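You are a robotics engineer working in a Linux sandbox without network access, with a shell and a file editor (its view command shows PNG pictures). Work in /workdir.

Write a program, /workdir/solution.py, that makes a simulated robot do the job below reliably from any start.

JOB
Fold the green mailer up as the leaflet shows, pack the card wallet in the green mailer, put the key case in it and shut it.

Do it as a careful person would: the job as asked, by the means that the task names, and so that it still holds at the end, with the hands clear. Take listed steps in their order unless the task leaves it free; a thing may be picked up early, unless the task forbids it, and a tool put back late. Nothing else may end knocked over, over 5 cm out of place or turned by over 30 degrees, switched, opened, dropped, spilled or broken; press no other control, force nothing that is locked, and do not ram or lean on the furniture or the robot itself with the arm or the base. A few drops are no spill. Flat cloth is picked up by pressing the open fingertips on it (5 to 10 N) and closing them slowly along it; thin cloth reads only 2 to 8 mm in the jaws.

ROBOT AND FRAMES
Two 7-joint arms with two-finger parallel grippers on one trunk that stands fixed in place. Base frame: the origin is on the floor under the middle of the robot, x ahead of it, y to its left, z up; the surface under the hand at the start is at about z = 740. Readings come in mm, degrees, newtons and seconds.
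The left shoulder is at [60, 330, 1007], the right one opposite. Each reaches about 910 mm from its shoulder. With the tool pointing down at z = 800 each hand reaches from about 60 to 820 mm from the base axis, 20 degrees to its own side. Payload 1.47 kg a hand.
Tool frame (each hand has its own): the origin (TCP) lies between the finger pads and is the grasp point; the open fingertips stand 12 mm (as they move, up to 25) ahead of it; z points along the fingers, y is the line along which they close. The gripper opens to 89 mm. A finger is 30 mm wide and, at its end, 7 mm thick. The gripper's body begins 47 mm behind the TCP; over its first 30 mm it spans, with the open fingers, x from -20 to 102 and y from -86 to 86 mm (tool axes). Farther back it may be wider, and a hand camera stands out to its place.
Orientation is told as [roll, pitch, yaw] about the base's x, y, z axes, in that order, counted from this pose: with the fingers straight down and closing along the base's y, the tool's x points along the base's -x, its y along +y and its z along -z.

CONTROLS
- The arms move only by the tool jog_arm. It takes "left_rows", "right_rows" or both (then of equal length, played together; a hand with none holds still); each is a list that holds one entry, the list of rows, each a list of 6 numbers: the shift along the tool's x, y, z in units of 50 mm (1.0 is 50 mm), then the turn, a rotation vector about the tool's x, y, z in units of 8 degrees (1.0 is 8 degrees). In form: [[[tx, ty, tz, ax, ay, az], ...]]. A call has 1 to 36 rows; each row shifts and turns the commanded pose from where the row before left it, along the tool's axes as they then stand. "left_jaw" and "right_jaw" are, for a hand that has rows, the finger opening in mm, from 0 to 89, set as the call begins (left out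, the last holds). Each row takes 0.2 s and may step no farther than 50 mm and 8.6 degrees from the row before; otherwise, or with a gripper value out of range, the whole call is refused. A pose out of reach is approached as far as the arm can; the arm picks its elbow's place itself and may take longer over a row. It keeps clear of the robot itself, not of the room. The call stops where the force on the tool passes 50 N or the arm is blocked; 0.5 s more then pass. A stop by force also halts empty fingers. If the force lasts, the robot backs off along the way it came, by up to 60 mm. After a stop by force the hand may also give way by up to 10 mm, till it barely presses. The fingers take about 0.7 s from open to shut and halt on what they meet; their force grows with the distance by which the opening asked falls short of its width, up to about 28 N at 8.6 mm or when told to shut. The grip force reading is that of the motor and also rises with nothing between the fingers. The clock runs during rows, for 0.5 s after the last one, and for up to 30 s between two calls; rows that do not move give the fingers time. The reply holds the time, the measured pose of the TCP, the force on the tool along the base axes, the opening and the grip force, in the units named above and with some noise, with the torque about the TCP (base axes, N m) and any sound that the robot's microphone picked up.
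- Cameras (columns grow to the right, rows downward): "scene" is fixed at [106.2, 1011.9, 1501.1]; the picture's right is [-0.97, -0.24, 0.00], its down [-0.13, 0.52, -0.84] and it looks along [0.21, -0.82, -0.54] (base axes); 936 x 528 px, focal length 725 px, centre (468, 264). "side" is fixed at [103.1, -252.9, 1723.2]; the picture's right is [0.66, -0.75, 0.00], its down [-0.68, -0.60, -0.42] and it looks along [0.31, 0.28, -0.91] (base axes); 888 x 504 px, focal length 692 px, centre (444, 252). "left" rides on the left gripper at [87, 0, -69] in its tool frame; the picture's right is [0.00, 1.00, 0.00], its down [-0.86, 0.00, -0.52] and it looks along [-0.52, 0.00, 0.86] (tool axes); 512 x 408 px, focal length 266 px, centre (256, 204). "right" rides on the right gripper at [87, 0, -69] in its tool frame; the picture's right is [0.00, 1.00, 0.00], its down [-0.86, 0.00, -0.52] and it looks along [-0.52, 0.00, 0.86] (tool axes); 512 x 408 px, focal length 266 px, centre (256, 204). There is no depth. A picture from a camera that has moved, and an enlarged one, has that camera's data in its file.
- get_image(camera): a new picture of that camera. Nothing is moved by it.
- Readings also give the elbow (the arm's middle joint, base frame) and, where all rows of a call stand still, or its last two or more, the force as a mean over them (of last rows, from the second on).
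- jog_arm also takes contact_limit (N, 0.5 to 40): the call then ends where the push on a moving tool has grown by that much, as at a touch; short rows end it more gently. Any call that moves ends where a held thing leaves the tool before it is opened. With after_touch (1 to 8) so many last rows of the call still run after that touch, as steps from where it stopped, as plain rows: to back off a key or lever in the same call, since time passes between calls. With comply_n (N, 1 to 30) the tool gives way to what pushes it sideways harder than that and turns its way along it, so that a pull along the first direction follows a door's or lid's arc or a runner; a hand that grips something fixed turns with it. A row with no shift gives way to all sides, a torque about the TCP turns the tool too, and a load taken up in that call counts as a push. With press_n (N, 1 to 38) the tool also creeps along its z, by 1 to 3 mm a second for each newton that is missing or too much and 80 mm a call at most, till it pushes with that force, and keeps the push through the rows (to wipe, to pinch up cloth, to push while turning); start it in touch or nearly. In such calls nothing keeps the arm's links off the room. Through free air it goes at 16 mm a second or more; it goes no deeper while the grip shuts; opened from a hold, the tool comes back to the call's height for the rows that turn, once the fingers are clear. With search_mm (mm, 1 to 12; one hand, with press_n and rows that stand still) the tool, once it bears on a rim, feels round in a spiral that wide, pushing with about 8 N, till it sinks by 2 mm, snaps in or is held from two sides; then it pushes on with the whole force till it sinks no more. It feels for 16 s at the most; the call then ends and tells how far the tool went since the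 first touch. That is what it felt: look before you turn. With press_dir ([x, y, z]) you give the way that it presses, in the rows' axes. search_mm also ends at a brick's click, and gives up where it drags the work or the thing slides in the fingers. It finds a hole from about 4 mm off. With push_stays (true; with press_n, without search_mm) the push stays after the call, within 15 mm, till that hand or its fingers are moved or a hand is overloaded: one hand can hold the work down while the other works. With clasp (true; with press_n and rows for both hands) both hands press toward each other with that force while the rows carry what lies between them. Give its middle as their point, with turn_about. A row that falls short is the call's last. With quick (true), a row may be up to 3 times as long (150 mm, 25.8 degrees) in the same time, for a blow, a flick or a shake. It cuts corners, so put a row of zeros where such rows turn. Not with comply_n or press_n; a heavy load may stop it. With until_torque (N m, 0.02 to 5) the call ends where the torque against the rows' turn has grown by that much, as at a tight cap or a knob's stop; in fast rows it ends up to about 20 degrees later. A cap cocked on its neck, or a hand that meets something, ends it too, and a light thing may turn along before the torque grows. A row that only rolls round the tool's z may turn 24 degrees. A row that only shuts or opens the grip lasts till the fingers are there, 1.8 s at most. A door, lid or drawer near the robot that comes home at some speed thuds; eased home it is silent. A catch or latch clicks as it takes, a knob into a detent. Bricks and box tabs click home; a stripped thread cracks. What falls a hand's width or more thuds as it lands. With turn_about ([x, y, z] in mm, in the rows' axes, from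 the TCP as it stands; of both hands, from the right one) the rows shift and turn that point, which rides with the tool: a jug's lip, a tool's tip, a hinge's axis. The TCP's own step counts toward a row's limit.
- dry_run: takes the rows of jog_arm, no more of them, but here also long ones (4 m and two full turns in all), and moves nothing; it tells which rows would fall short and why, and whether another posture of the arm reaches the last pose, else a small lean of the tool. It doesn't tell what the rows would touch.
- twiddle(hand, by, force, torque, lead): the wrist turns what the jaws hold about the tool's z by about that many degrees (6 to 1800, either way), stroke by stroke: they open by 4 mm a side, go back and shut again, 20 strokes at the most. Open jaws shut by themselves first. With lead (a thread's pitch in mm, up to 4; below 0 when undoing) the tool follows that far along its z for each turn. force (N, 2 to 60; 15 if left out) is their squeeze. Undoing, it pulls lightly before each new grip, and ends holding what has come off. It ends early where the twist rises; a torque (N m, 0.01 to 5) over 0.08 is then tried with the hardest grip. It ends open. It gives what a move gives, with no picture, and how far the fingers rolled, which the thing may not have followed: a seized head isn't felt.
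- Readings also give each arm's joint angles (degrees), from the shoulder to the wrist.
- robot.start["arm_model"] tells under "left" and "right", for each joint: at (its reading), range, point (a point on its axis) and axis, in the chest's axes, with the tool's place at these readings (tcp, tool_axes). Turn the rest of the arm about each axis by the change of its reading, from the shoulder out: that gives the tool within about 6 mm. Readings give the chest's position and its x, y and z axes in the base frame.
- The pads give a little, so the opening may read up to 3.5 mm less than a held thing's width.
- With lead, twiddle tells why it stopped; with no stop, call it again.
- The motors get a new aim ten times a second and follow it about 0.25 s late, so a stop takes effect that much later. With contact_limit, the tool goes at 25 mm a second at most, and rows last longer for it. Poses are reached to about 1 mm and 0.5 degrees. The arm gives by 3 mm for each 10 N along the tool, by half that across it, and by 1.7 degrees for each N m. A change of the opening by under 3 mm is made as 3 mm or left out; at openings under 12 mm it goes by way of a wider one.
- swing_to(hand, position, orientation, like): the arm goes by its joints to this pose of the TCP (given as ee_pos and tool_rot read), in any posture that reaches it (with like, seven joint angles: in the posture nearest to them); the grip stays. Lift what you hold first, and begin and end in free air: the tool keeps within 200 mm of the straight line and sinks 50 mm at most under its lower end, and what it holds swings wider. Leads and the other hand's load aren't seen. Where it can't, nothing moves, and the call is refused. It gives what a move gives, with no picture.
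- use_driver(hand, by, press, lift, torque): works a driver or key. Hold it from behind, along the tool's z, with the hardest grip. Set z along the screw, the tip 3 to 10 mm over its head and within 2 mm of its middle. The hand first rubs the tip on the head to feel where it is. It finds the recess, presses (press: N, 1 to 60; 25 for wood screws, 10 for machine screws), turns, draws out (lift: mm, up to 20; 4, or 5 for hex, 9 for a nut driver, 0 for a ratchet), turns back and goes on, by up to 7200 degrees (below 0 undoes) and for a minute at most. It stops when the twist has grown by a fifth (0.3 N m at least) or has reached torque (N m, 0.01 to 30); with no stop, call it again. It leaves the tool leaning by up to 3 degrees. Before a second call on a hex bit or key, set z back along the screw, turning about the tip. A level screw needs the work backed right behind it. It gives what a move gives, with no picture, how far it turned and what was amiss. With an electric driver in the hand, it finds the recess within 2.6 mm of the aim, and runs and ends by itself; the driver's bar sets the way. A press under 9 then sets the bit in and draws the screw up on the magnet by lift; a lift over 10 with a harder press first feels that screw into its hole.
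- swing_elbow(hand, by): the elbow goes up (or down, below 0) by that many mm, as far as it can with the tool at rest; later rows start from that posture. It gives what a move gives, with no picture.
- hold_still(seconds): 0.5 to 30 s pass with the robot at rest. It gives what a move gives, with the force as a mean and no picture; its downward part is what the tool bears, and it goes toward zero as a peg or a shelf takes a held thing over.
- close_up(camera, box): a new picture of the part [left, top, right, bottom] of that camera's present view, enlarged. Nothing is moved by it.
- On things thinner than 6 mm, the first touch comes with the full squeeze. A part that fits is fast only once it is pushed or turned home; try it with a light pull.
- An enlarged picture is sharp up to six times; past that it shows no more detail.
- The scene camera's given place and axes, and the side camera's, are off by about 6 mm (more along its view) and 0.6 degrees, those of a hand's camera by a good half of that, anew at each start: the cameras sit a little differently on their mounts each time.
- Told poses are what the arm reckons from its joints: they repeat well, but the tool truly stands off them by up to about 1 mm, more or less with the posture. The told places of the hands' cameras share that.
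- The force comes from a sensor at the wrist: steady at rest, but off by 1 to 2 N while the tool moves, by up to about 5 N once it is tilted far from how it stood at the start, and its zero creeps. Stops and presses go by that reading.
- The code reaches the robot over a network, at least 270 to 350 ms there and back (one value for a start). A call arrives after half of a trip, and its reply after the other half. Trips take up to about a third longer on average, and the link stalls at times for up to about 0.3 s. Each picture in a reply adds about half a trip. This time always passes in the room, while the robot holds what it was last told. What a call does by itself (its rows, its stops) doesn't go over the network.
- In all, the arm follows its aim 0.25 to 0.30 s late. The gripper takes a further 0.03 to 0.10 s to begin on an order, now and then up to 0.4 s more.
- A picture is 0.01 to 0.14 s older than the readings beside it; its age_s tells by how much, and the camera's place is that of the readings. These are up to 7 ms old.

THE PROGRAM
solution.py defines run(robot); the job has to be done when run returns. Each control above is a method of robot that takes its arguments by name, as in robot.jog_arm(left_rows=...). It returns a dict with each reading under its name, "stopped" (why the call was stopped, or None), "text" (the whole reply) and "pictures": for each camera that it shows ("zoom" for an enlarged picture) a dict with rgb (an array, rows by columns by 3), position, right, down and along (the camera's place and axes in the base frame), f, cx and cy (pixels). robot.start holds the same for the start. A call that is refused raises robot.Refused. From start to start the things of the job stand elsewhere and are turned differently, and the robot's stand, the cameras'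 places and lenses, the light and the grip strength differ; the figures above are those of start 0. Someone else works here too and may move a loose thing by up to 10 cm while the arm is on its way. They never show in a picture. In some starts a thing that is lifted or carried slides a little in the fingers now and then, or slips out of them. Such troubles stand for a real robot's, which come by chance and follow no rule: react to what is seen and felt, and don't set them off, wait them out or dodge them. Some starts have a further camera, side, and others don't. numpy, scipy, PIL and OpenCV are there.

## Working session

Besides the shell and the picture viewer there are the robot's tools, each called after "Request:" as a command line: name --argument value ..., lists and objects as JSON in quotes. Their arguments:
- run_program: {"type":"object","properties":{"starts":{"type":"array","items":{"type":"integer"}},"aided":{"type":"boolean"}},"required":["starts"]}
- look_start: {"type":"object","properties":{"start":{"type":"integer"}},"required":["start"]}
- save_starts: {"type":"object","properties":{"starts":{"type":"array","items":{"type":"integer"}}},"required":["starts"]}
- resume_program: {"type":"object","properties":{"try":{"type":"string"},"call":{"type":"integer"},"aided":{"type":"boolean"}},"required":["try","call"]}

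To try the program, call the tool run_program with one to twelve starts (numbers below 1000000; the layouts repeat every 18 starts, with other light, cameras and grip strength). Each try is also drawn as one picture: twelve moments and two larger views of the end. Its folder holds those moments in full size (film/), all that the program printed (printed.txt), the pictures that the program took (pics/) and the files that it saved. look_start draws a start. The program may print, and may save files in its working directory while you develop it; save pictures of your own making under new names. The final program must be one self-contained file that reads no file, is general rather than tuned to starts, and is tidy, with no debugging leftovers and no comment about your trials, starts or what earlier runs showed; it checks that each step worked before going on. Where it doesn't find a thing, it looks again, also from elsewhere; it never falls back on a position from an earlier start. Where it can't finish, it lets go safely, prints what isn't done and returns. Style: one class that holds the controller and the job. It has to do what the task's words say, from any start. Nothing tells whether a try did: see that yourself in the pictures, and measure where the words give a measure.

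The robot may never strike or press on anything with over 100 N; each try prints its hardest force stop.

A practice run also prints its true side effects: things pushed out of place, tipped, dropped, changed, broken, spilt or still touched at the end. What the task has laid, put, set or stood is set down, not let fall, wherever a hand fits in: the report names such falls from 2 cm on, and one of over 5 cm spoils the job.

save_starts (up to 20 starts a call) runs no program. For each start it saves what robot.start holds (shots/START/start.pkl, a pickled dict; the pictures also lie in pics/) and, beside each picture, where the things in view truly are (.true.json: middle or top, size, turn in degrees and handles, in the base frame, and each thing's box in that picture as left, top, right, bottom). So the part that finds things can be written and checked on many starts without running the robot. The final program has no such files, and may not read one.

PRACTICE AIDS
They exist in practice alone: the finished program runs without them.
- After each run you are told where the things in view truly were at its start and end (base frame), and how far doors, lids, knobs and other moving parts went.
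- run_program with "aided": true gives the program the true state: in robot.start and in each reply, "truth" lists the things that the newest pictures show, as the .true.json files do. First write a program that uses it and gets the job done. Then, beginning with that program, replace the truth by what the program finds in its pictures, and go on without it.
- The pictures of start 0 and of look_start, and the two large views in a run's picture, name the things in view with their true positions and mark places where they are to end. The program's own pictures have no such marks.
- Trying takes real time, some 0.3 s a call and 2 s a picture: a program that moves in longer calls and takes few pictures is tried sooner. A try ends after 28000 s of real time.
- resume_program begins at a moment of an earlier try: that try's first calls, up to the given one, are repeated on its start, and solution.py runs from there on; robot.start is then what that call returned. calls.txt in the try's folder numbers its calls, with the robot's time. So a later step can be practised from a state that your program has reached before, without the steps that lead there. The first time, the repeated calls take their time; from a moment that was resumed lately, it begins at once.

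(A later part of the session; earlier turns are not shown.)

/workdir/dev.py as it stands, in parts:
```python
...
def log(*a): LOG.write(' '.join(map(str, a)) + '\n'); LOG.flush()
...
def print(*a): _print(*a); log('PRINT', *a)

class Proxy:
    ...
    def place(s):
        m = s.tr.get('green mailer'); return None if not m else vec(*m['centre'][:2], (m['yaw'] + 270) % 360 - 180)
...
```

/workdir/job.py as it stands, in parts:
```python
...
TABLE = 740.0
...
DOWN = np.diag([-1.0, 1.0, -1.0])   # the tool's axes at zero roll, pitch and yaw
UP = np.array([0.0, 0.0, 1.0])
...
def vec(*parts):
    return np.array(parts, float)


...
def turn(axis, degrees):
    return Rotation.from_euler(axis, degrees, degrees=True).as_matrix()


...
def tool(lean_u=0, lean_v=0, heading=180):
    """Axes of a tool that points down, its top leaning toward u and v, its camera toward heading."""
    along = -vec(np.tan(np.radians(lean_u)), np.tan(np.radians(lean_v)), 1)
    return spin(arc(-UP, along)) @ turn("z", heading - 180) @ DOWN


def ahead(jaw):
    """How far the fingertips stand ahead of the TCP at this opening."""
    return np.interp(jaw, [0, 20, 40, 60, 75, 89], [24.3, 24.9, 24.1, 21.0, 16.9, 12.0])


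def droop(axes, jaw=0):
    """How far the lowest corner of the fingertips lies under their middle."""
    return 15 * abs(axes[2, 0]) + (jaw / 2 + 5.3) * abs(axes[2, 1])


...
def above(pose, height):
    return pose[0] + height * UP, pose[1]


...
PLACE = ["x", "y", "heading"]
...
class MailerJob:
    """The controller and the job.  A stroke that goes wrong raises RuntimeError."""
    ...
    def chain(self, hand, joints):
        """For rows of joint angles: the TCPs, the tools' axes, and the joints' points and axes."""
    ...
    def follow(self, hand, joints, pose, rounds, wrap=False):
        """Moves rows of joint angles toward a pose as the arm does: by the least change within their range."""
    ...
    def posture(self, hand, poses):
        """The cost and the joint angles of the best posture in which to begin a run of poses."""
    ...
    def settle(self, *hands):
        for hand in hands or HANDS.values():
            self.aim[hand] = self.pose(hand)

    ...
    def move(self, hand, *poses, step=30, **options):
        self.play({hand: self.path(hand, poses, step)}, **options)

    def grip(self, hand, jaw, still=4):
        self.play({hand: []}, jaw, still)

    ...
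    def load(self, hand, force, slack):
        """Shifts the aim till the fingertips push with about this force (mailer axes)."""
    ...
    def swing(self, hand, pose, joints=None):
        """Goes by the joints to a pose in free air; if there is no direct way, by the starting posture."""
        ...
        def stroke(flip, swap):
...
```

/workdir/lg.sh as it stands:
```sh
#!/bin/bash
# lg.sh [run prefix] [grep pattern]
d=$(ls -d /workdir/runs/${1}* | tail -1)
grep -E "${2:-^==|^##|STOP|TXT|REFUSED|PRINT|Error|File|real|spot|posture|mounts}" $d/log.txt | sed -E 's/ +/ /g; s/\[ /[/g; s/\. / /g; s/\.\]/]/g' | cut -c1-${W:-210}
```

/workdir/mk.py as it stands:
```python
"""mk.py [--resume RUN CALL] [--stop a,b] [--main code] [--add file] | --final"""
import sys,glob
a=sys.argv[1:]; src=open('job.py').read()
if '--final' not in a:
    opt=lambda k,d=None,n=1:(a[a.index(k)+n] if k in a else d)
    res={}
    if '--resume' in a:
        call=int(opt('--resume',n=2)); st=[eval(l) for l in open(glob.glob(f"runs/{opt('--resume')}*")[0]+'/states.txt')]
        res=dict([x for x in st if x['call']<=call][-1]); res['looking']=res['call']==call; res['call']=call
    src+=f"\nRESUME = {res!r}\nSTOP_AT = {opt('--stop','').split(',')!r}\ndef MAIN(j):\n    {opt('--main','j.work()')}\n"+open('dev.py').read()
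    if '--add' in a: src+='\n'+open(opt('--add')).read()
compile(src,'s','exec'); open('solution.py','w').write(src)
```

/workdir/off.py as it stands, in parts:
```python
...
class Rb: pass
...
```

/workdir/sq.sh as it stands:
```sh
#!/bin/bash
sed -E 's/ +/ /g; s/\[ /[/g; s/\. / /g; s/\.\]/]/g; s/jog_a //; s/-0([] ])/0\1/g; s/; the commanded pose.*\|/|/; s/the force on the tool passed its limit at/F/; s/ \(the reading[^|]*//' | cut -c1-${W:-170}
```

```bash
cd /workdir && for r in 4 14; do echo $r; awk '/## +fold_ear/{c++} c>=4' runs/053_start$r/log.txt | grep -E '^##|^==|TXT|STOP|PRINT' | sed -E 's/ [lr][fb]e[-0-9/]+//g; s/\(\{1.*//' | W=140 ./sq.sh | awk '/^##/{printf "\n%s",$0;next} /^==/{sub(/== look /,"");sub(/: \[[^]]*\]/,""); printf " %s",$0;next} {printf " {%s}",$0}' | cut -c1-260; done
```

```text
4

## fold_ear ([-1], [1]) @190 err[-0.2 0.5 -0.3] F80 B76 L-36 lw0/-12 rw0/-13 share0.85
## roll_side ([1],) {212 t594 l[-8.1 87.9 12.7]F[0 0 1]w10 TXT heard: click, click | lt80 li100} @221 err[0.2 -0.3 0 ] F90 B90/88 L-40/-37 lw0/-12 lo89 lt90/80 li90/99 rw0/-13 share0.75
## roll_side ([-1],) @250 err[0.5 -0.5 0 ] F90 B90/88 L-39/-37 lw0/-12 lo89 lt90/81 li90/98 rw0/-13 ro89 rt90/79 ri90/100 share0.63
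## click_side ([-1],) {254 t693 r[-8.1 84.1 61.6]F[-5 3 19]w0 TXT heard: click, click | rt92 ri88} @261 err[-0.2 -0.1 0.1] F90 B90 L-37 lw0/-12 lo89 lt90/81 li90/98 rw0/-13 ro89 rt90 ri90/88 share0.68
## stroke ([1], [90, -90], (90, -90)) == glance @273 err[-0.3 0.5 -0.2] F90 B90 L-37 lw0/-12 lo89 lt90/81 li90/98 rw0/-13 ro89 rt90 ri90/88 share0.72 {275 t728 l[-0.1 -0.8 9.9]F[-1 0 1]w52 STOP stopped in row 13 (left hand): the force on the tool changed by as
## stroke ([-1], [90, -90], (90, -90)) == glance @295 err[0.9 -0.9 0.5] F90 B90 L-38 lw0/-12 lo89 lt90/81 li90/98 rw0/-13 ro89 rt90 ri90/88 share0.64 {297 t774 r[0.5 -1.9 26.3]F[0 -1 1]w42 STOP stopped in row 13 (right hand): the force on the tool changed by a
## stand_lid  @322 err[-0.1 -0.3 0.2] F90 B90 L7/4 lw0/-12 lo89 lt90/82 li90/98 rw0/-13 ro89 rt90 ri90/88 share0.60
## fold_wing ([-1],) @341 err[0 0.4 -0.5] F90 B90 lw0/-12 lo89 lt90/82 li90/98 rw88/89 ro89 rt90 ri90/88 share0.72
## fold_wing ([1],) @360 err[-0.2 -0.2 -0.5] F90 B90 lw90 lo89 lt90/82 li90/98 rw88/89 ro89 rt90 ri90/88 share0.80
## fold_tuck  @381 err[-0.3 0.3 0 ] F90 B90 L-5 T62 lw90 lo89 lt90/82 li90/98 rw88/89 ro89 rt90 ri90/88 share0.85
## shut_lid  {396 t1051 l[-12.6 -14.4 105.1]F[-2 2 3]w42 STOP stopped in row 3 (left hand): the held thing left the tool| T114} @408 err[-2 -0.6 0.5] F90 B90/91 L89/91 T89 lw90 lo89 lt90/82 li90/98 rw88/89 ro89 rt90 ri90/88 share0.67 {PRINT done: the mailer is
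14

## fold_ear ([-1], [1]) @190 err[-0.4 0.3 -1.3] F79 B75 L-37 lw0/-6 share0.82
## roll_side ([1],) @221 err[0 -0.6 -1.4] F90 B90/85 L-43/-37 lw0/-6 lo88 lt90/77 li90/102 share0.59
## click_side ([1],) {225 t689 l[-7.3 84.7 61.7]F[-7 3 22]w0 TXT heard: click, click | li90 lt91 B87} @232 err[-0.2 -0.1 -1.3] F90 B90/88 L-40/-37 lw0/-6 lo88 lt90 li90 share0.78
## roll_side ([-1],) @261 err[1.3 0.9 -0.7] F90 B90/88 L-39/-37 lw0/-6 lo88 lt90 li90 ro90 rt90/79 ri90/100 share0.64
## click_side ([-1],) {265 t778 r[-7.1 84.3 61.1]F[-6 2 19]w0 TXT heard: click, click | ri86 rt94} @272 err[0 0.2 -0.8] F90 B90 L-37 lw0/-6 lo88 lt90 li90 ro90 rt90/93 ri90/86 share0.67
## stroke ([1], [90, -90], (90, -90)) == glance @282 err[1.3 0.6 -1.3] F90 B90 L-37 lw0/-6 lo88 lt90 li90 ro90 rt90/93 ri90/86 share0.75 {284 t818 l[1.9 -1.2 12 ]F[0 0 1]w53 STOP stopped in row 13 (left hand): the force on the tool changed by as much as was as
## stroke ([-1], [90, -90], (90, -90)) == glance @306 err[-1.5 0.3 -0.5] F90 B90 L-39 lw0/-6 lo88 lt90 li90 ro90 rt90/93 ri90/86 share0.81 {308 t870 r[1.2 -0.2 25.1]F[0 0 1]w42 STOP stopped in row 13 (right hand): the force on the tool changed by as much as wa
## stand_lid  @333 err[-0.2 0.4 -0.9] F90 B90 L6 lw0/-11 lo88 lt90 li90 ro90 rt90/93 ri90/86 share0.57
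## fold_wing ([-1],) @352 err[3.1 0.3 -2.5] F90 B90 lw0/-11 lo88 lt90 li90 rw89 ro90 rt90/93 ri90/86 share0.57
## fold_wing ([1],) @371 err[-1.3 -0.2 -1.1] F90 B90 lw91 lo88 lt90 li90 rw89 ro90 rt90/93 ri90/86 share0.70
## fold_tuck  @392 err[-0.7 -0.1 -0.5] F90 B90 L-7 T63 lw91 lo88 lt90 li90 rw89 ro90 rt90/93 ri90/86 share0.69
## shut_lid  @418 err[-1.6 0.2 -0.9] F90 B90/91 L89/91 T90/88 lw91 lo88 lt90 li90 rw89 ro90 rt90/93 ri90/86 share0.66 {PRINT done: the mailer is folded, packed and shut}
```

```bash
cd /workdir && cat > x2.py <<'EOF'
def xp(j):
    import pickle
    p=j.robot; j.state.update(zip(PLACE,p.place())); data=[]
    j.swing('left',(vec(400,330,1080),DOWN))
    def tipat(x,y,z,axes): return vec(x,y,TABLE+z)-axes[:,2]*ahead(0),axes
    def tp(h): 
        q,a=j.pose(h); return q+a[:,2]*ahead(0)-TABLE*UP
    h='right'
    for head,xs in ((180,(215,200,190,180)),(270,(200,190,180,170)),(90,(190,))):
        axes=tool(0,0,head); ps=[tipat(xs[0],-20,150,axes),tipat(xs[-1],-20,3,axes)]
        try:
            j.swing(h,ps[0],j.posture(h,ps)[1]); j.grip(h,0)
            for x in xs:
                j.settle(); j.move(h,tipat(x,-20,20,axes))
                d=p.r.dry_run(right_rows=[[[0,0,19/50,0,0,0]]])['text'][:150]
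                j.move(h,tipat(x,-20,1,axes),step=5); log('X',head,x,tp(h),np.round(j.now[h+'_wrist_force']),d)
                j.settle(); j.move(h,above(j.aim[h],20))
            j.move(h,above(j.aim[h],150))
        except (RuntimeError,p.Refused) as e: log('X fail',head,str(e)[:80]); j.settle(); j.move(h,above(j.aim[h],150))
    for h,x,y,axes in (('right',300,-57,turn('z',30)@tool(-14,-10)),('right',310,-40,turn('z',-27)@tool(-4,-10,248)),('right',430,0,tool(-14,-10)),('right',345,20,tool(28,-15,0)),('right',560,20,tool(0,0))):
        pose=tipat(x,y,3+droop(axes),axes); ps=[above(pose,200),pose]
        j.swing(h,ps[0],j.posture(h,ps)[1]); j.move(h,above(pose,10)); j.move(h,above(pose,3),step=4,still=3)
        rec=lambda:data.append(dict(aim=j.aim[h],pose=j.pose(h),F=vec(*j.now[h+'_mean force']),T=j.now[h+'_ft_torque'],q=j.now[h+'_joint angles'],key=(x,y)))
        rec(); j.move(h,above(pose,0),step=1,still=3); rec()
        tcp, frame, points, ax = (a[0] for a in j.chain(h, np.array([j.now[h + "_joint angles"]])))
        lever = np.cross(ax, tcp + frame[:, 2] * ahead(0) - points); C=lever.T/vec(115,115,77,77,77,62,62)/1e4@lever
        log('X pose',x,y,'q',vec(*j.now[h+'_joint angles']),'Cz',np.round(C[2]*100))
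        try:
            for k in range(6):
                step=-C[2]*6
                j.move(h,(j.aim[h][0]+step,axes),step=1.5,still=3); rec(); log('X    ',data[-1]['F'],j.pose(h)[0]-j.aim[h][0],'model',C@data[-1]['F'])
                if data[-1]['F'][2]>28: break
        except RuntimeError as e: log('X fail',str(e)[:80])
        j.move(h,above(j.aim[h],200))
    pickle.dump(data,open('cal.pkl','wb'))
EOF
python3 mk.py --main 'xp(j)' --add x2.py
```

```text
(no output)
```

Request:
run_program --starts '[6]' --aided true

```text
start 6: the program ran to its end; ended at 187 s after 101 calls; force stops 0; side effects: none; picture: runs/054_start6/film.png
truly, at the start (base frame, mm): green mailer middle [318.0, -7.0, 741.0], turned -86.0 degrees; card wallet middle [538.0, 250.0, 748.0], turned -118.0 degrees; green mailer inside top [322.0, -7.0, 743.0], turned -86.0 degrees; key case middle [476.0, -215.0, 748.0], turned 104.0 degrees; mailer leaflet middle [740.0, -72.0, 873.0], turned -102.0 degrees; green mailer right lid wing middle [489.0, -97.0, 741.0], turned to 0.0 degrees (shut 90.0, open 0.0); green mailer right back ear middle [406.0, -113.0, 741.0], turned to 0.0 degrees (shut 90.0, open 0.0); green mailer left back ear middle [392.0, 109.0, 741.0], turned to 0.0 degrees (shut 90.0, open 0.0); green mailer left lid wing middle [476.0, 104.0, 741.0], turned to 0.0 degrees (shut 90.0, open 0.0); green mailer right inner wall middle [330.0, -191.0, 741.0], turned to 0.0 degrees (shut 90.0, open 0.0); green mailer tuck flap middle [559.0, 8.0, 741.0], turned to -0.0 degrees (shut 90.0, open 0.0); green mailer left inner wall middle [306.0, 177.0, 741.0], turned to 0.0 degrees (shut 90.0, open 0.0); green mailer right wall top middle [328.0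, -159.0, 741.0], turned to 0.0 degrees (shut 90.0, open 0.0); green mailer left wall top middle [308.0, 145.0, 741.0], turned to 0.0 degrees (shut 90.0, open 0.0); green mailer lid middle [482.0, 3.0, 741.0], turned to -0.0 degrees (shut 90.0, open 0.0); green mailer left outer wall middle [310.0, 113.0, 741.0], turned to -0.0 degrees (shut 90.0, open 0.0)
truly, at the end (base frame, mm): green mailer middle [298.0, -26.0, 742.0], turned -87.0 degrees; card wallet middle [538.0, 250.0, 748.0], turned -118.0 degrees; green mailer inside top [302.0, -26.0, 743.0], turned -87.0 degrees; key case middle [476.0, -215.0, 748.0], turned 104.0 degrees; green mailer tuck flap middle [540.0, -13.0, 742.0], turned to -0.0 degrees (shut 90.0, open 0.0); green mailer lid middle [462.0, -17.0, 742.0], turned to 0.0 degrees (shut 90.0, open 0.0); mailer leaflet middle [740.0, -72.0, 873.0], turned -102.0 degrees; green mailer left lid wing middle [457.0, 83.0, 742.0], turned to 0.0 degrees (shut 90.0, open 0.0); green mailer right lid wing middle [468.0, -118.0, 742.0], turned to 0.0 degrees (shut 90.0, open 0.0); green mailer back wall middle [381.0, -22.0, 742.0], turned to -0.0 degrees (shut 90.0, open 0.0); green mailer left back ear middle [373.0, 89.0, 742.0], turned to 0.0 degrees (shut 90.0, open 0.0); green mailer right back ear middle [386.0, -133.0, 742.0], turned to 0.0 degrees (shut 90.0, open 0.0); leather jaw cover middle [415.0, 375.0, 751.0], turned -102.0 degrees; thread reel middle [510.0, 365.0, 764.0], turned -90.0 degrees; pin knob middle [330.0, 378.0, 749.0], turned 90.0 degrees; green mailer left outer wall middle [291.0, 94.0, 742.0], turned to -0.0 degrees (shut 90.0, open 0.0)
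truly, parts that move: green mailer right lid wing turns from 90 (shut) to 0 (open) degrees: 0 at the start, 0 to 0 on the way, 0 at the end; green mailer right back ear turns from 90 (shut) to 0 (open) degrees: 0 at the start, 0 to 0 on the way, 0 at the end; green mailer left back ear turns from 90 (shut) to 0 (open) degrees: 0 at the start, 0 to 0 on the way, 0 at the end; green mailer left lid wing turns from 90 (shut) to 0 (open) degrees: 0 at the start, 0 to 0 on the way, 0 at the end; green mailer right inner wall turns from 90 (shut) to 0 (open) degrees: 0 at the start, 0 to 0 on the way, -0 at the end; green mailer tuck flap turns from 90 (shut) to 0 (open) degrees: -0 at the start, -0 to -0 on the way, -0 at the end; green mailer left inner wall turns from 90 (shut) to 0 (open) degrees: 0 at the start, 0 to 0 on the way, -0 at the end; green mailer right wall top turns from 90 (shut) to 0 (open) degrees: 0 at the start, 0 to 0 on the way, 0 at the end
```

```bash
cd /workdir && W=220 ./lg.sh 054 '^X|Error|TXT'
```

```text
X 180 215 [214.8 -20.5 2.9] [-1 -3 8] every row is in reach
X 180 200 [200.3 -19.4 3.1] [-1 -2 6] every row is in reach
X 180 190 [190.2 -19.4 0.3] [0 0 0] every row is in reach
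X 180 180 [180 -20 0.8] [-0 0 0] every row is in reach
X 270 200 [199.1 -21 0.9] [-0 0 0] every row is in reach
X 270 190 [189.4 -19.5 0.8] [-0 -0 0] every row is in reach
X 270 180 [179.6 -20.3 1.3] [-0 0 0] every row is in reach
X 270 170 [170.1 -19.8 1.5] [-0 0 0] every row is in reach
X 90 190 [189.5 -21.1 1.1] [-0 -0 -0] every row is in reach
X pose 300 -57 q [-56.3 71.8 85.1 156.4 -98 57.5 -106.7] Cz [8 16 19]
X [0.7 1 2.1] [-0.2 0.4 0.7] model [0.4 0.5 0.6]
X [0.9 1.1 4.5] [0.1 1.2 1.6] model [0.8 0.9 1.1]
X [1.7 2.2 6.3] [0.6 1.6 2.5] model [1.3 1.4 1.7]
X [1 2.6 8.6] [0.9 2 3.5] model [1 1.9 2.1]
X [1.8 2.7 10.9] [0.8 2.2 4.5] model [1.6 2.3 2.6]
X [2.2 4.6 12.8] [1.2 3.1 5.6] model [1.8 3 3.3]
X pose 310 -40 q [-42.3 54.5 84.4 149 -85.8 52.3 -114 ] Cz [9 19 18]
X [0 1.2 2.4] [-0.2 0.5 0.8] model [0.2 0.8 0.6]
X [1.3 1 4.5] [-0.2 1.3 1.9] model [1.1 1.1 1.1]
X [0.4 1.4 6.6] [0.1 1.8 3 ] model [0.8 1.7 1.5]
X [1 2.3 8.4] [0.8 2.3 4 ] model [1.2 2.3 2 ]
X [1.6 2.6 10.8] [0.6 2.5 5 ] model [1.7 2.8 2.6]
X [2.2 4.2 12.4] [1.2 3.6 6 ] model [2.2 3.6 3.2]
X pose 430 0 q [24.8 18.9 13.2 137.3 -31.9 8.7 -112.3] Cz [29 26 39]
X [1.2 0.5 2.9] [1.3 0.6 1.5] model [1.5 0.9 1.6]
X [2.2 1.6 6.1] [2.7 1.9 3.7] model [2.9 2.3 3.4]
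X [2.3 1.7 8.9] [4 3.1 5.9] model [3.7 3.1 4.6]
X [2.6 2.5 11.5] [5.3 4 8.2] model [4.6 4.2 5.9]
X [4.1 3.9 13.7] [6.5 5.1 10.5] model [5.9 5.4 7.6]
X [4.8 4.1 16.4] [8.2 6.6 12.8] model [7.1 6.2 8.9]
X pose 345 20 q [14.3 27.6 25 120.5 21.4 50 22 ] Cz [16 18 23]
X [0.6 0.8 2.2] [0.3 1.1 0.5] model [0.7 0.7 0.7]
X [1 1.5 4.5] [0.7 1.1 1.6] model [1.3 1.3 1.4]
X [1.2 2.1 6.5] [1.6 2.2 2.7] model [1.8 1.9 2.1]
X [1.1 2.3 10.7] [2.5 3.1 4.1] model [2.3 2.7 3 ]
X [1.6 3.4 12.3] [3.3 3.8 5.4] model [2.9 3.4 3.7]
X [2 4 15.6] [3.7 4.1 6.6] model [3.7 4.2 4.6]
X pose 560 20 q [8.9 46.8 32.9 91 -30.4 51.5 -127 ] Cz [28 23 47]
X [0.5 1.2 2.3] [0.5 0.8 2.9] model [0.6 1.2 1.5]
X [0.8 1.7 5.4] [1.6 1.5 5.5] model [1.6 2.3 3.2]
X [1.9 2.5 7.6] [2.8 2.3 8.3] model [2.6 3.1 4.7]
X [2.8 3.4 11 ] [4.1 3.4 11.1] model [3.9 4.3 6.8]
X [3.7 3 14.7] [5.1 4.2 13.7] model [5.5 4.6 8.7]
X [5.6 4.1 16.4] [6.2 5.2 16.5] model [6.9 5.4 10.3]
```

```bash
cd /workdir
cat > t7.py <<'EOF'
exec(open('off.py').read())
def mk(k,st):
    r=Rb(); r.start=pickle.load(open(f'shots/{k}/start.pkl','rb')); j=MailerJob(r); j.state.update(st); return j
def trace(j,stroke,side,*a):
    j.side,j.script=side,{}; stroke(*a); runs,j.script=j.script,None
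    for h,poses in runs.items():
        c,q=j.posture(h,poses); Q=[]; x=q[None]
        for p in poses: x=j.follow(h,x,p,6)[0]; Q.append(x[0])
        Q=np.array(Q); pts=j.chain(h,Q)[2]; i=Q[:,3].argmax()
        print(stroke.__name__,side,h,'cost',round(c),'q',Q[i].round(),'elbow',pts[i,3].round(),'wrist',pts[i,5].round(),'sh-wr',np.linalg.norm(pts[i,5]-pts[i,1]).round())
if __name__=='__main__':
    j=mk(12,dict(x=311,y=-10,heading=-19)); m=j.robot.start['arm_model']['right']; print(np.array(m['range']).T); print(j.chain('right',np.zeros((1,7)))[2][0].round(),j.chain('right',np.zeros((1,7)))[3][0].round(1),j.chain('right',np.zeros((1,7)))[0])
    for s in 1,-1: trace(j,j.lift_front,s)
    j=mk(0,dict(x=322,y=-56,heading=30))
    for s in 1,-1: trace(j,j.crease_back,s)
    j=mk(1,dict(x=345,y=-40,heading=-27)); trace(j,j.raise_back,-1)
    j=mk(10,dict(x=350,y=-8,heading=20)); trace(j,j.fold_ear,1,-1)
EOF
python3 t7.py
```

```text
[[-175. -116. -175.   -3. -175.  -95. -175.]
 [ 175.  118.  175.  181.  175.  178.  175.]]
[[  60. -330. 1007.]
 [  60. -330. 1007.]
 [  60. -330. 1300.]
 [ 113. -330. 1300.]
 [  35. -330. 1642.]
 [  35. -330. 1642.]
 [ -41. -330. 1740.]] [[ 0.  0.  1.]
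 [-0.  1.  0.]
 [ 0. -0.  1.]
 [-0.  1.  0.]
 [ 0. -0.  1.]
 [-0.  1.  0.]
 [ 0. -0.  1.]] [[ -40.8 -329.9 1889.3]]
lift_front 1 right cost 0 q [ 57. -32.  10. 157.   7.  55. -99.] elbow [  -8. -418. 1283.] wrist [ 137. -127. 1149.] sh-wr 259.0
lift_front 1 left cost 0 q [-10.  -5.  34. 112.  18.  99.   3.] elbow [  84.  304. 1302.] wrist [ 404.  164. 1269.] sh-wr 463.0
lift_front -1 left cost 0 q [  55.   -8.    9.  164.    3.   25. -138.] elbow [  58.  318. 1304.] wrist [ 156.  129. 1025.] sh-wr 223.0
lift_front -1 right cost 0 q [ 24.  21.  14. 131.  41.  41.  21.] elbow [ 195. -256. 1262.] wrist [367. -98. 999.] sh-wr 384.0
crease_back 1 right cost 0 q [-11.   7.  63. 164.  28.  -4. 172.] elbow [ 128. -296. 1295.] wrist [ 195. -156.  979.] sh-wr 222.0
crease_back 1 left cost 0 q [ 21.  21.  25. 136.  47.  26.  30.] elbow [ 190.  257. 1264.] wrist [318.  78. 991.] sh-wr 361.0
crease_back -1 left cost 0 q [  16.  -45.   26.  143.   10.   64. -116.] elbow [-115.  357. 1247.] wrist [ 171.  153. 1257.] sh-wr 326.0
crease_back -1 right cost 0 q [  8.  27.  28. 123.   4.  56.   3.] elbow [ 231. -281. 1246.] wrist [ 411.  -98. 1006.] sh-wr 420.0
raise_back -1 right cost 4 q [-109.   63.  102.  171.  -71.   25.  -93.] elbow [  27. -588. 1151.] wrist [ 245. -343. 1026.] sh-wr 187.0
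raise_back -1 left cost 0 q [ -81.   61.  126.  149.  -42.   51. -134.] elbow [ 141.  561. 1176.] wrist [ 289.  243. 1181.] sh-wr 300.0
fold_ear 1 right cost 0 q [ 29.  11.  14. 148.  20.  15. 115.] elbow [ 145. -268. 1285.] wrist [ 281. -125.  995.] sh-wr 302.0
fold_ear 1 left cost 12 q [-102.   52.  101.  177.  -70.   22.  -89.] elbow [  64.  561. 1195.] wrist [ 210.  308. 1000.] sh-wr 152.0
```

```bash
cd /workdir && ls && wc -l job.py dev.py mk.py mock.py && sed -n 1,420p job.py
```

```text
chk.py
dev.py
e1.py
ed.py
fitc.py
geo.py
job.py
job_050.py
job_v0.py
kin.py
layouts.json
lg.sh
lib.py
lib_046.py
mk.py
mock.py
model.py
mont.py
off.py
ov.py
pics
rect.py
runs
shots
solution.py
sq.sh
start0
steps.py
steps_046.py
t1.py
t2.py
t3.py
t4.py
t5.py
t6.py
t7.py
x1.py
x2.py
 1171 job.py
   93 dev.py
   12 mk.py
   96 mock.py
 1372 total
"""Folds the green mailer, packs the card wallet and the key case in it and shuts it.

Creased card springs back, so every panel is bent well past its place and held there while the
other hand holds the mailer.  After each stroke both hand cameras look, and a hinged model of the
mailer is fitted to the pictures: that tells where it lies and whether the stroke worked.

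Mailer axes (mm): origin on the table under the middle of the base, u toward the lid, v to the
left, z up.  Strokes are written for the left side and mirrored for the right one.
"""
import itertools
import re

import cv2
import numpy as np
from scipy.spatial.transform import Rotation

TABLE = 740.0
HIGH = 300.0                        # height over the table at which the hands swing
SKIN = 1.5                          # half the thickness of the card
HANDS = {1: "left", -1: "right"}
DOWN = np.diag([-1.0, 1.0, -1.0])   # the tool's axes at zero roll, pitch and yaw
UP = np.array([0.0, 0.0, 1.0])
# width, length and thickness; hue and its spread
ITEMS = {"card wallet": ((58, 96, 16), (23, 10)), "key case": ((42, 88, 16), (0, 13))}


def vec(*parts):
    return np.array(parts, float)


def unit(a):
    return a / np.linalg.norm(a)


def cos(degrees):
    return np.cos(np.radians(degrees))


def sin(degrees):
    return np.sin(np.radians(degrees))


def turn(axis, degrees):
    return Rotation.from_euler(axis, degrees, degrees=True).as_matrix()


def spin(vector):
    return Rotation.from_rotvec(vector).as_matrix()


def arc(a, b):
    """Rotation vector of the shortest turn from direction a to direction b."""
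    axis = np.cross(a, b)
    size = np.linalg.norm(axis)
    return axis / max(size, 1e-9) * np.arctan2(size, a @ b)


def tool(lean_u=0, lean_v=0, heading=180):
    """Axes of a tool that points down, its top leaning toward u and v, its camera toward heading."""
    along = -vec(np.tan(np.radians(lean_u)), np.tan(np.radians(lean_v)), 1)
    return spin(arc(-UP, along)) @ turn("z", heading - 180) @ DOWN


def ahead(jaw):
    """How far the fingertips stand ahead of the TCP at this opening."""
    return np.interp(jaw, [0, 20, 40, 60, 75, 89], [24.3, 24.9, 24.1, 21.0, 16.9, 12.0])


def droop(axes, jaw=0):
    """How far the lowest corner of the fingertips lies under their middle."""
    return 15 * abs(axes[2, 0]) + (jaw / 2 + 5.3) * abs(axes[2, 1])


def corner(axes, normal):
    """Where the shut fingertips first meet a face with this normal, from their middle."""
    return -axes[:, :2] @ (vec(15, 5.3) * np.tanh(normal @ axes[:, :2] / 0.15))


def above(pose, height):
    return pose[0] + height * UP, pose[1]


def blank():
    """The panels: parent, a point of the crease, its direction, and the outline on the flat blank."""
    def whole(half):
        return half + [(u, -v) for u, v in half[::-1]]

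    panels = {
        "base": (None, None, None, whole([(54, 90.7), (-54, 90.7)])),
        "front": ("base", (-54, 0), (0, 1), whole(
            [(-54, 87.2), (-111, 87.2), (-111, 11.5), (-106, 10.3), (-101.5, 6), (-100, 0.1)])),
        "back": ("base", (54, 0), (0, -1), whole([(112.1, 87.2), (54, 87.2)])),
        "lid": ("back", (112.1, 0), (0, -1), whole([(216.8, 79.2), (112.1, 79.2)])),
        "tuck": ("lid", (216.8, 0), (0, -1), whole(
            [(270, 55), (268.5, 63), (264, 70), (257, 74.5), (249, 76), (216.8, 76)])),
    }
    ear = [(57, 87.2), (57, 135), (60, 139), (94, 139), (108, 113), (109.5, 87.2)]
    wing = [(115, 79.2), (116.5, 88), (122, 99), (131, 109), (145, 120), (163, 130), (194, 129.5), (211, 79.2)]
    for side in HANDS:
        for name, parent, outline in (
                ("front ear", "front", [(-u, v) for u, v in ear]),
                ("back ear", "back", ear),
                ("wing", "lid", wing),
                ("outer", "base", [(-55.5, 90.7), (-55.5, 148.8), (55.5, 148.8), (55.5, 90.7)]),
                ("top", ("outer", side), [(-50.5, 148.8), (-50.5, 155.5), (50.5, 155.5), (50.5, 148.8)]),
                ("inner", ("top", side), [(-50.5, 155.5), (-47.5, 213), (47.5, 213), (50.5, 155.5)])):
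            panels[name, side] = (parent, (0, side * outline[0][1]), (side, 0), [(u, side * v) for u, v in outline])
    return panels


PANELS = blank()
# what the pictures are asked: where the mailer lies, its creases' angles, the hand cameras' errors
PLACE = ["x", "y", "heading"]
CREASES = list(PANELS)[1:]
MOUNTS = list(itertools.product(HANDS.values(), range(6)))


class MailerJob:
    """The controller and the job.  A stroke that goes wrong raises RuntimeError."""

    def __init__(self, robot):
        self.robot = robot
        self.now = robot.start
        self.aim = {hand: self.pose(hand) for hand in HANDS.values()}
        self.side = 1
        self.state = dict.fromkeys([*PLACE, *CREASES, *MOUNTS], 0.0)
        self.script = None          # while a stroke is rehearsed: each hand's poses
        self.carrying = False
        self.looking = False
        self.clicks = 0
        self.tries = 0              # how often the present stroke has been tried before
        self.expected = {}          # the angles at which it should leave the creases
        self.random = np.random.default_rng(0)
        self.chart, self.marks = self.draw_blank()

    # ------------------------------------------------------------------ frames

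    @property
    def own(self):
        return HANDS[self.side]

    @property
    def other(self):
        return HANDS[-self.side]

    @property
    def axes(self):
        """The mailer's axes in the base frame, mirrored for work on the right side."""
        return turn("z", self.state["heading"]) * vec(1, self.side, 1)

    @property
    def origin(self):
        return vec(self.state["x"], self.state["y"], TABLE)

    @property
    def lid(self):
        """The lid's angle to the table: 90 upright, 180 shut."""
        return self.state["back"] + self.state["lid"]

    def at(self, point, axes, jaw=0, part=(0, 0)):
        """The TCP pose that puts the fingertips (or a part of them, in tool x and y) on a mailer point."""
        tcp = vec(*point) - axes @ vec(*part, ahead(jaw))
        return self.origin + self.axes @ tcp, self.axes @ axes * vec(1, self.side, 1)

    def pose(self, hand):
        return vec(*self.now[hand + "_ee_pos"]), turn("xyz", self.now[hand + "_tool_rot"]) @ DOWN

    def tip(self, hand):
        """Where the fingertips are, in mailer axes."""
        point, axes = self.pose(hand)
        return (point + axes[:, 2] * ahead(self.now[hand + "_width"]) - self.origin) @ self.axes

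    # ------------------------------------------------------------------ arm model

    def chain(self, hand, joints):
        """For rows of joint angles: the TCPs, the tools' axes, and the joints' points and axes."""
        model, chest = self.robot.start["arm_model"][hand], self.robot.start
        frame = np.tile(np.transpose(chest["chest axes"]), (len(joints), 1, 1))
        shift = np.tile(chest["chest position"], (len(joints), 1))
        points, axes = [], []
        for angle, point, axis in zip((joints - model["at"]).T, model["point"], model["axis"]):
            points.append(frame @ point + shift)
            axes.append(frame @ unit(vec(*axis)))
            frame = frame @ spin(np.outer(np.radians(angle), unit(vec(*axis))))
            shift = points[-1] - frame @ point
        return (frame @ model["tcp"] + shift, frame @ np.transpose(model["tool_axes"]),
                np.stack(points, 1), np.stack(axes, 1))

    def follow(self, hand, joints, pose, rounds, wrap=False):
        """Moves rows of joint angles toward a pose as the arm does: by the least change within their range."""
        low, high = np.transpose(self.robot.start["arm_model"][hand]["range"] + vec(3, -3))
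        for _ in range(rounds):
            tcp, frame, points, axes = self.chain(hand, joints)
            twist = Rotation.from_matrix(pose[1] @ frame.transpose(0, 2, 1)).as_rotvec()
            miss = np.c_[(pose[0] - tcp) / 200, twist]
            lever = np.concatenate([np.cross(axes, tcp[:, None] - points) / 200, axes], 2)
            for _ in range(1 if wrap else 2):
                square = lever.transpose(0, 2, 1) @ lever + 1e-3 * np.eye(6)
                step = np.degrees(lever @ np.linalg.solve(square, miss[..., None]))[..., 0]
                lever[((joints >= high) & (step > 0)) | ((joints <= low) & (step < 0))] = 0
            joints = joints + step * 25 / np.abs(step).max(1, keepdims=True).clip(25)
            if wrap:
                joints[:, ::2] = (joints[:, ::2] + 180) % 360 - 180
            joints = joints.clip(low, high)
        return joints, np.abs(miss).max(1), points[:, 3]

    def posture(self, hand, poses):
        """The cost and the joint angles of the best posture in which to begin a run of poses."""
        low, high = np.transpose(self.robot.start["arm_model"][hand]["range"])
        seeds = self.random.uniform(
            [-90, -60, -90, 60, -170, -60, -170], [90, 90, 90, 160, 170, 120, 170], (240, 7))
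        joints, miss, _ = self.follow(hand, seeds, poses[0], 22, True)
        first = joints = joints[miss < 0.004]
        if not len(first):
            return np.inf, self.now[hand + "_joint angles"]
        outward = 1 if hand == "left" else -1
        worst = np.zeros((4, len(first)))
        last = None
        for pose in poses:
            if last and np.linalg.norm(pose[0] - last[0]) / 25 + np.linalg.norm(pose[1] - last[1]) / 0.2 < 1:
                continue
            before, last = joints, pose
            joints, miss, elbow = self.follow(hand, joints, pose, 5)
            worst = np.maximum(worst, [16 - np.minimum(joints - low, high - joints).min(1),
                                       (miss - 0.006) * 1000,
                                       np.maximum(1050 - elbow[:, 2], 260 - outward * elbow[:, 1]) / 8,
                                       (np.abs(joints - before).max(1) - 40) * 0.3])
        cost = worst.sum(0) + 6 * (first[:, 5] < 0)
        contortion = np.abs(first[:, [2, 4]]).sum(1) + 4 * (-30 - first[:, 1]).clip(0)
        best = np.argmin(cost + 0.015 * contortion)
        return cost[best], first[best]

    def give(self, hand, force):
        """How far the arm's springs let the fingertips give to a force."""
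        tcp, frame, points, axes = (a[0] for a in self.chain(hand, np.array([self.now[hand + "_joint angles"]])))
        lever = np.cross(axes, tcp + frame[:, 2] * ahead(0) - points)
        return (lever @ force / vec(115, 115, 77, 77, 77, 62, 62) / 1e4) @ lever + 0.12 * UP * force

    # ------------------------------------------------------------------ motion

    def line(self, hand, a, b, step, twist):
        """Poses from a to b.  A wide turn takes the way round that the wrist allows."""
        vector = Rotation.from_matrix(a[1].T @ b[1]).as_rotvec()
        length, angle = np.linalg.norm(b[0] - a[0]), np.degrees(np.linalg.norm(vector))
        if angle <= 30:
            count = int(max(length / step, angle / twist) + 0.999) or 1
            return [(a[0] + (b[0] - a[0]) * k / count, a[1] @ spin(vector * k / count)) for k in range(1, count + 1)]
        outward = 1 if hand == "left" else -1
        ends = []
        for point, axes in a, b:
            tilt = arc(-UP, axes[:, 2])
            level = spin(-tilt) @ axes @ DOWN
            wrist = point - 170 * axes[:, 2] - vec(60, 330 * outward, 0)
            least = outward * np.degrees(np.arctan2(wrist[1], wrist[0])) - 35
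            yaw = outward * np.degrees(np.arctan2(level[1, 0], level[0, 0]))
            ends.append(np.r_[point, np.degrees(tilt), outward * ((yaw - least) % 360 + least)])
        count = int(max(length / step, 1.05 * np.linalg.norm((ends[1] - ends[0])[3:]) / twist)) + 1
        return [(x[:3], spin(np.radians(x[3:6])) @ turn("z", x[6]) @ DOWN) for x in np.linspace(*ends, count + 1)[1:]]

    def path(self, hand, poses, step=30, twist=7.5):
        if self.script is not None and hand not in self.script:
            self.aim[hand] = self.hover(hand, poses[0])
            self.script[hand] = [self.aim[hand]]
        stops = [self.aim[hand], *poses]
        return [pose for a, b in zip(stops, poses) for pose in self.line(hand, a, b, step, twist)]

    def settle(self, *hands):
        for hand in hands or HANDS.values():
            self.aim[hand] = self.pose(hand)

    def play(self, paths, jaw=None, still=0, **options):
        """Runs the hands through their poses, one a row, and then lets them stand for some rows."""
        if self.script is not None:
            for hand, poses in paths.items():
                self.script[hand] += poses
                self.aim[hand] = self.script[hand][-1]
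            return
        while still or any(paths.values()):
            count = max(map(len, paths.values())) + still
            paths = {hand: (poses + ([self.aim[hand]] + poses)[-1:] * count)[:count] for hand, poses in paths.items()}
            orders, done, still = {}, min(count, 36), 0
            for hand, poses in paths.items():
                orders[hand + "_rows"] = [[
                    [*map(float, (b[0] - a[0]) @ a[1] / 50),
                     *map(float, Rotation.from_matrix(a[1].T @ b[1]).as_rotvec(degrees=True) / 8)]
                    for a, b in zip([self.aim[hand]] + poses, poses[:done])]]
                if jaw is not None:
                    orders[hand + "_jaw"] = float(jaw)
            self.now = self.robot.jog_arm(**orders, **options)
            self.clicks += "".join(re.findall("heard:.*", self.now["text"])).count("click")
            self.aim.update({hand: poses[done - 1] for hand, poses in paths.items()})
            why = self.now["stopped"] or ("out of reach" if "out of reach" in self.now["text"] else "")
            if why or options:
                self.settle(*paths)
            if "left the tool" in why and not self.carrying:      # card that only brushed the fingers
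                row = int((re.findall(r"row (\d+)", why) or [1])[0]) - 1
                paths = {hand: self.path(hand, poses[row:], 50, 8.5) for hand, poses in paths.items()}
            elif why and "contact_limit" in options and "left the tool" not in why:
                return
            elif why:
                raise RuntimeError(why)
            else:
                paths = {hand: poses[done:] for hand, poses in paths.items()}

    def move(self, hand, *poses, step=30, **options):
        self.play({hand: self.path(hand, poses, step)}, **options)

    def grip(self, hand, jaw, still=4):
        self.play({hand: []}, jaw, still)

    def pinch(self, hand, what, least, most, jaw=0):
        self.grip(hand, jaw, 5)
        if self.script is None and not least < self.now[hand + "_width"] < most:
            raise RuntimeError(f"{what} is not between the fingers")

    def wait(self, seconds):
        if self.script is None:
            self.now = self.robot.hold_still(seconds=seconds)

    def over(self, hand, pose, height=200, jaw=0):
        self.move(hand, above(pose, TABLE + height - pose[0][2]), step=40, jaw=jaw)

    def press(self, hand, poses, force, direction, still=0):
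        """Runs through poses while pushing, and keeps the push."""
        way = [*map(float, direction @ self.aim[hand][1])]
        self.play({hand: poses}, still=still, press_n=float(force), press_dir=way, push_stays=True)

    def load(self, hand, force, slack):
        """Shifts the aim till the fingertips push with about this force (mailer axes)."""
        for attempt in range(2):
            missing = self.axes @ force + self.now.get(hand + "_mean force", self.now[hand + "_wrist_force"])
            if attempt and np.linalg.norm(missing) < slack:
                return
            shift = self.give(hand, missing)
            point, axes = self.aim[hand]
            self.move(hand, (point + shift * min(1, 16 / np.linalg.norm(shift)), axes), step=8, still=3)

    def pin(self, hand, pose, force=30, brace=(0, 0)):
        """Presses the mailer down with fingertips that just reach it at this pose."""
        self.move(hand, above(pose, 8))
        self.move(hand, above(pose, -1), step=4)
        sag = self.give(hand, -UP)
        way = unit(sag / -sag[2] * vec(0.5, 0.5, 1) + 0.2 * self.axes @ vec(*brace, 0))
        point, axes = self.aim[hand]
        self.press(hand, [(point + way * force * 0.35 * k / 3, axes) for k in (1, 2, 3)], -force * way[2], way, 6)

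    def hold(self, hand, pose, force=30, brace=(0, 0), jaw=0):
        self.over(hand, pose, jaw=jaw)
        self.pin(hand, pose, force, brace)

    def on_card(self, u, v, axes, jaw=0):
        return self.at((u, v, 2 * SKIN + droop(axes, jaw)), axes, jaw)

    def hover(self, hand, pose):
        """A pose high over this one, on the hand's own side of the mailer and within easy reach."""
        outward = 1 if hand == "left" else -1
        y = self.state["y"] + outward * max(outward * (pose[0][1] - self.state["y"]), 160)
        point = vec(pose[0][0], y, TABLE + HIGH)
        reach = (point - 200 * pose[1][:, 2] - vec(60, 330 * outward, 0)) * vec(1, 1, 0)
        return point - unit(reach) * max(0, np.linalg.norm(reach) - 580), pose[1]

    def swing(self, hand, pose, joints=None):
        """Goes by the joints to a pose in free air; if there is no direct way, by the starting posture."""
        def go(point, axes, like):
            angles = Rotation.from_matrix(axes @ DOWN).as_euler("xyz", degrees=True)
            self.now = self.robot.swing_to(hand=hand, position=[*map(float, point)],
                                           orientation=[*map(float, angles)], like=[*map(float, like)])
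            self.settle(hand)

        if joints is None:
            joints = self.posture(hand, [pose])[1]
        try:
            go(*pose, joints)
        except self.robot.Refused:
            aside = vec(400, 330 if hand == "left" else -330, TABLE + HIGH + 40), DOWN
            go(*aside, self.posture(hand, [aside])[1])
            go(*pose, joints)

    def perform(self, stroke, sides, *options):
        """Rehearses a stroke in its variants, swings the hands to the postures that suit the best one,
        and does it.  A stroke returns the angles at which it should leave the creases."""
        choices, state = [], dict(self.state)
        for variant in itertools.product(sides, *options):
            self.side, self.script = variant[0], {}
            expected = stroke(*variant[1:]) or {}
            for hand in self.script:
                self.move(hand, self.lifted(self.aim[hand]))
            runs, self.script, self.state = self.script, None, dict(state)
            starts = [(hand, poses[0], *self.posture(hand, poses)) for hand, poses in runs.items()]
            choices.append((sum(start[2] for start in starts) + len(choices), variant, starts, expected))
            if min(choice[0] for choice in choices) < len(choices) + 2:
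                break
        _, variant, starts, self.expected = min(choices, key=lambda choice: choice[0])
        self.side, self.looking = variant[0], False
        self.settle()
        for hand, pose, _, joints in starts:
            self.swing(hand, pose, joints)
        stroke(*variant[1:])

    @staticmethod
    def lifted(pose):
        return vec(*pose[0][:2], max(pose[0][2], TABLE + 220)), pose[1]

    def withdraw(self):
        """Lets go, and takes the hands up and apart."""
        self.carrying = False
        for hand in HANDS.values():
            self.settle(hand)
            if self.tip(hand)[2] < 220 and 1.5 < self.now[hand + "_width"] < 20:
                self.grip(hand, 26)
        for _ in range(3):
            low = [hand for hand in HANDS.values() if self.aim[hand][0][2] < TABLE + HIGH - 25]
            paths = {}
            for hand in low:
                top = self.lifted(self.aim[hand])
                paths[hand] = self.path(hand, [top, self.hover(hand, top)], 40)
            try:
                self.play(paths)
            except RuntimeError as trouble:
                print("on the way up:", trouble)
```

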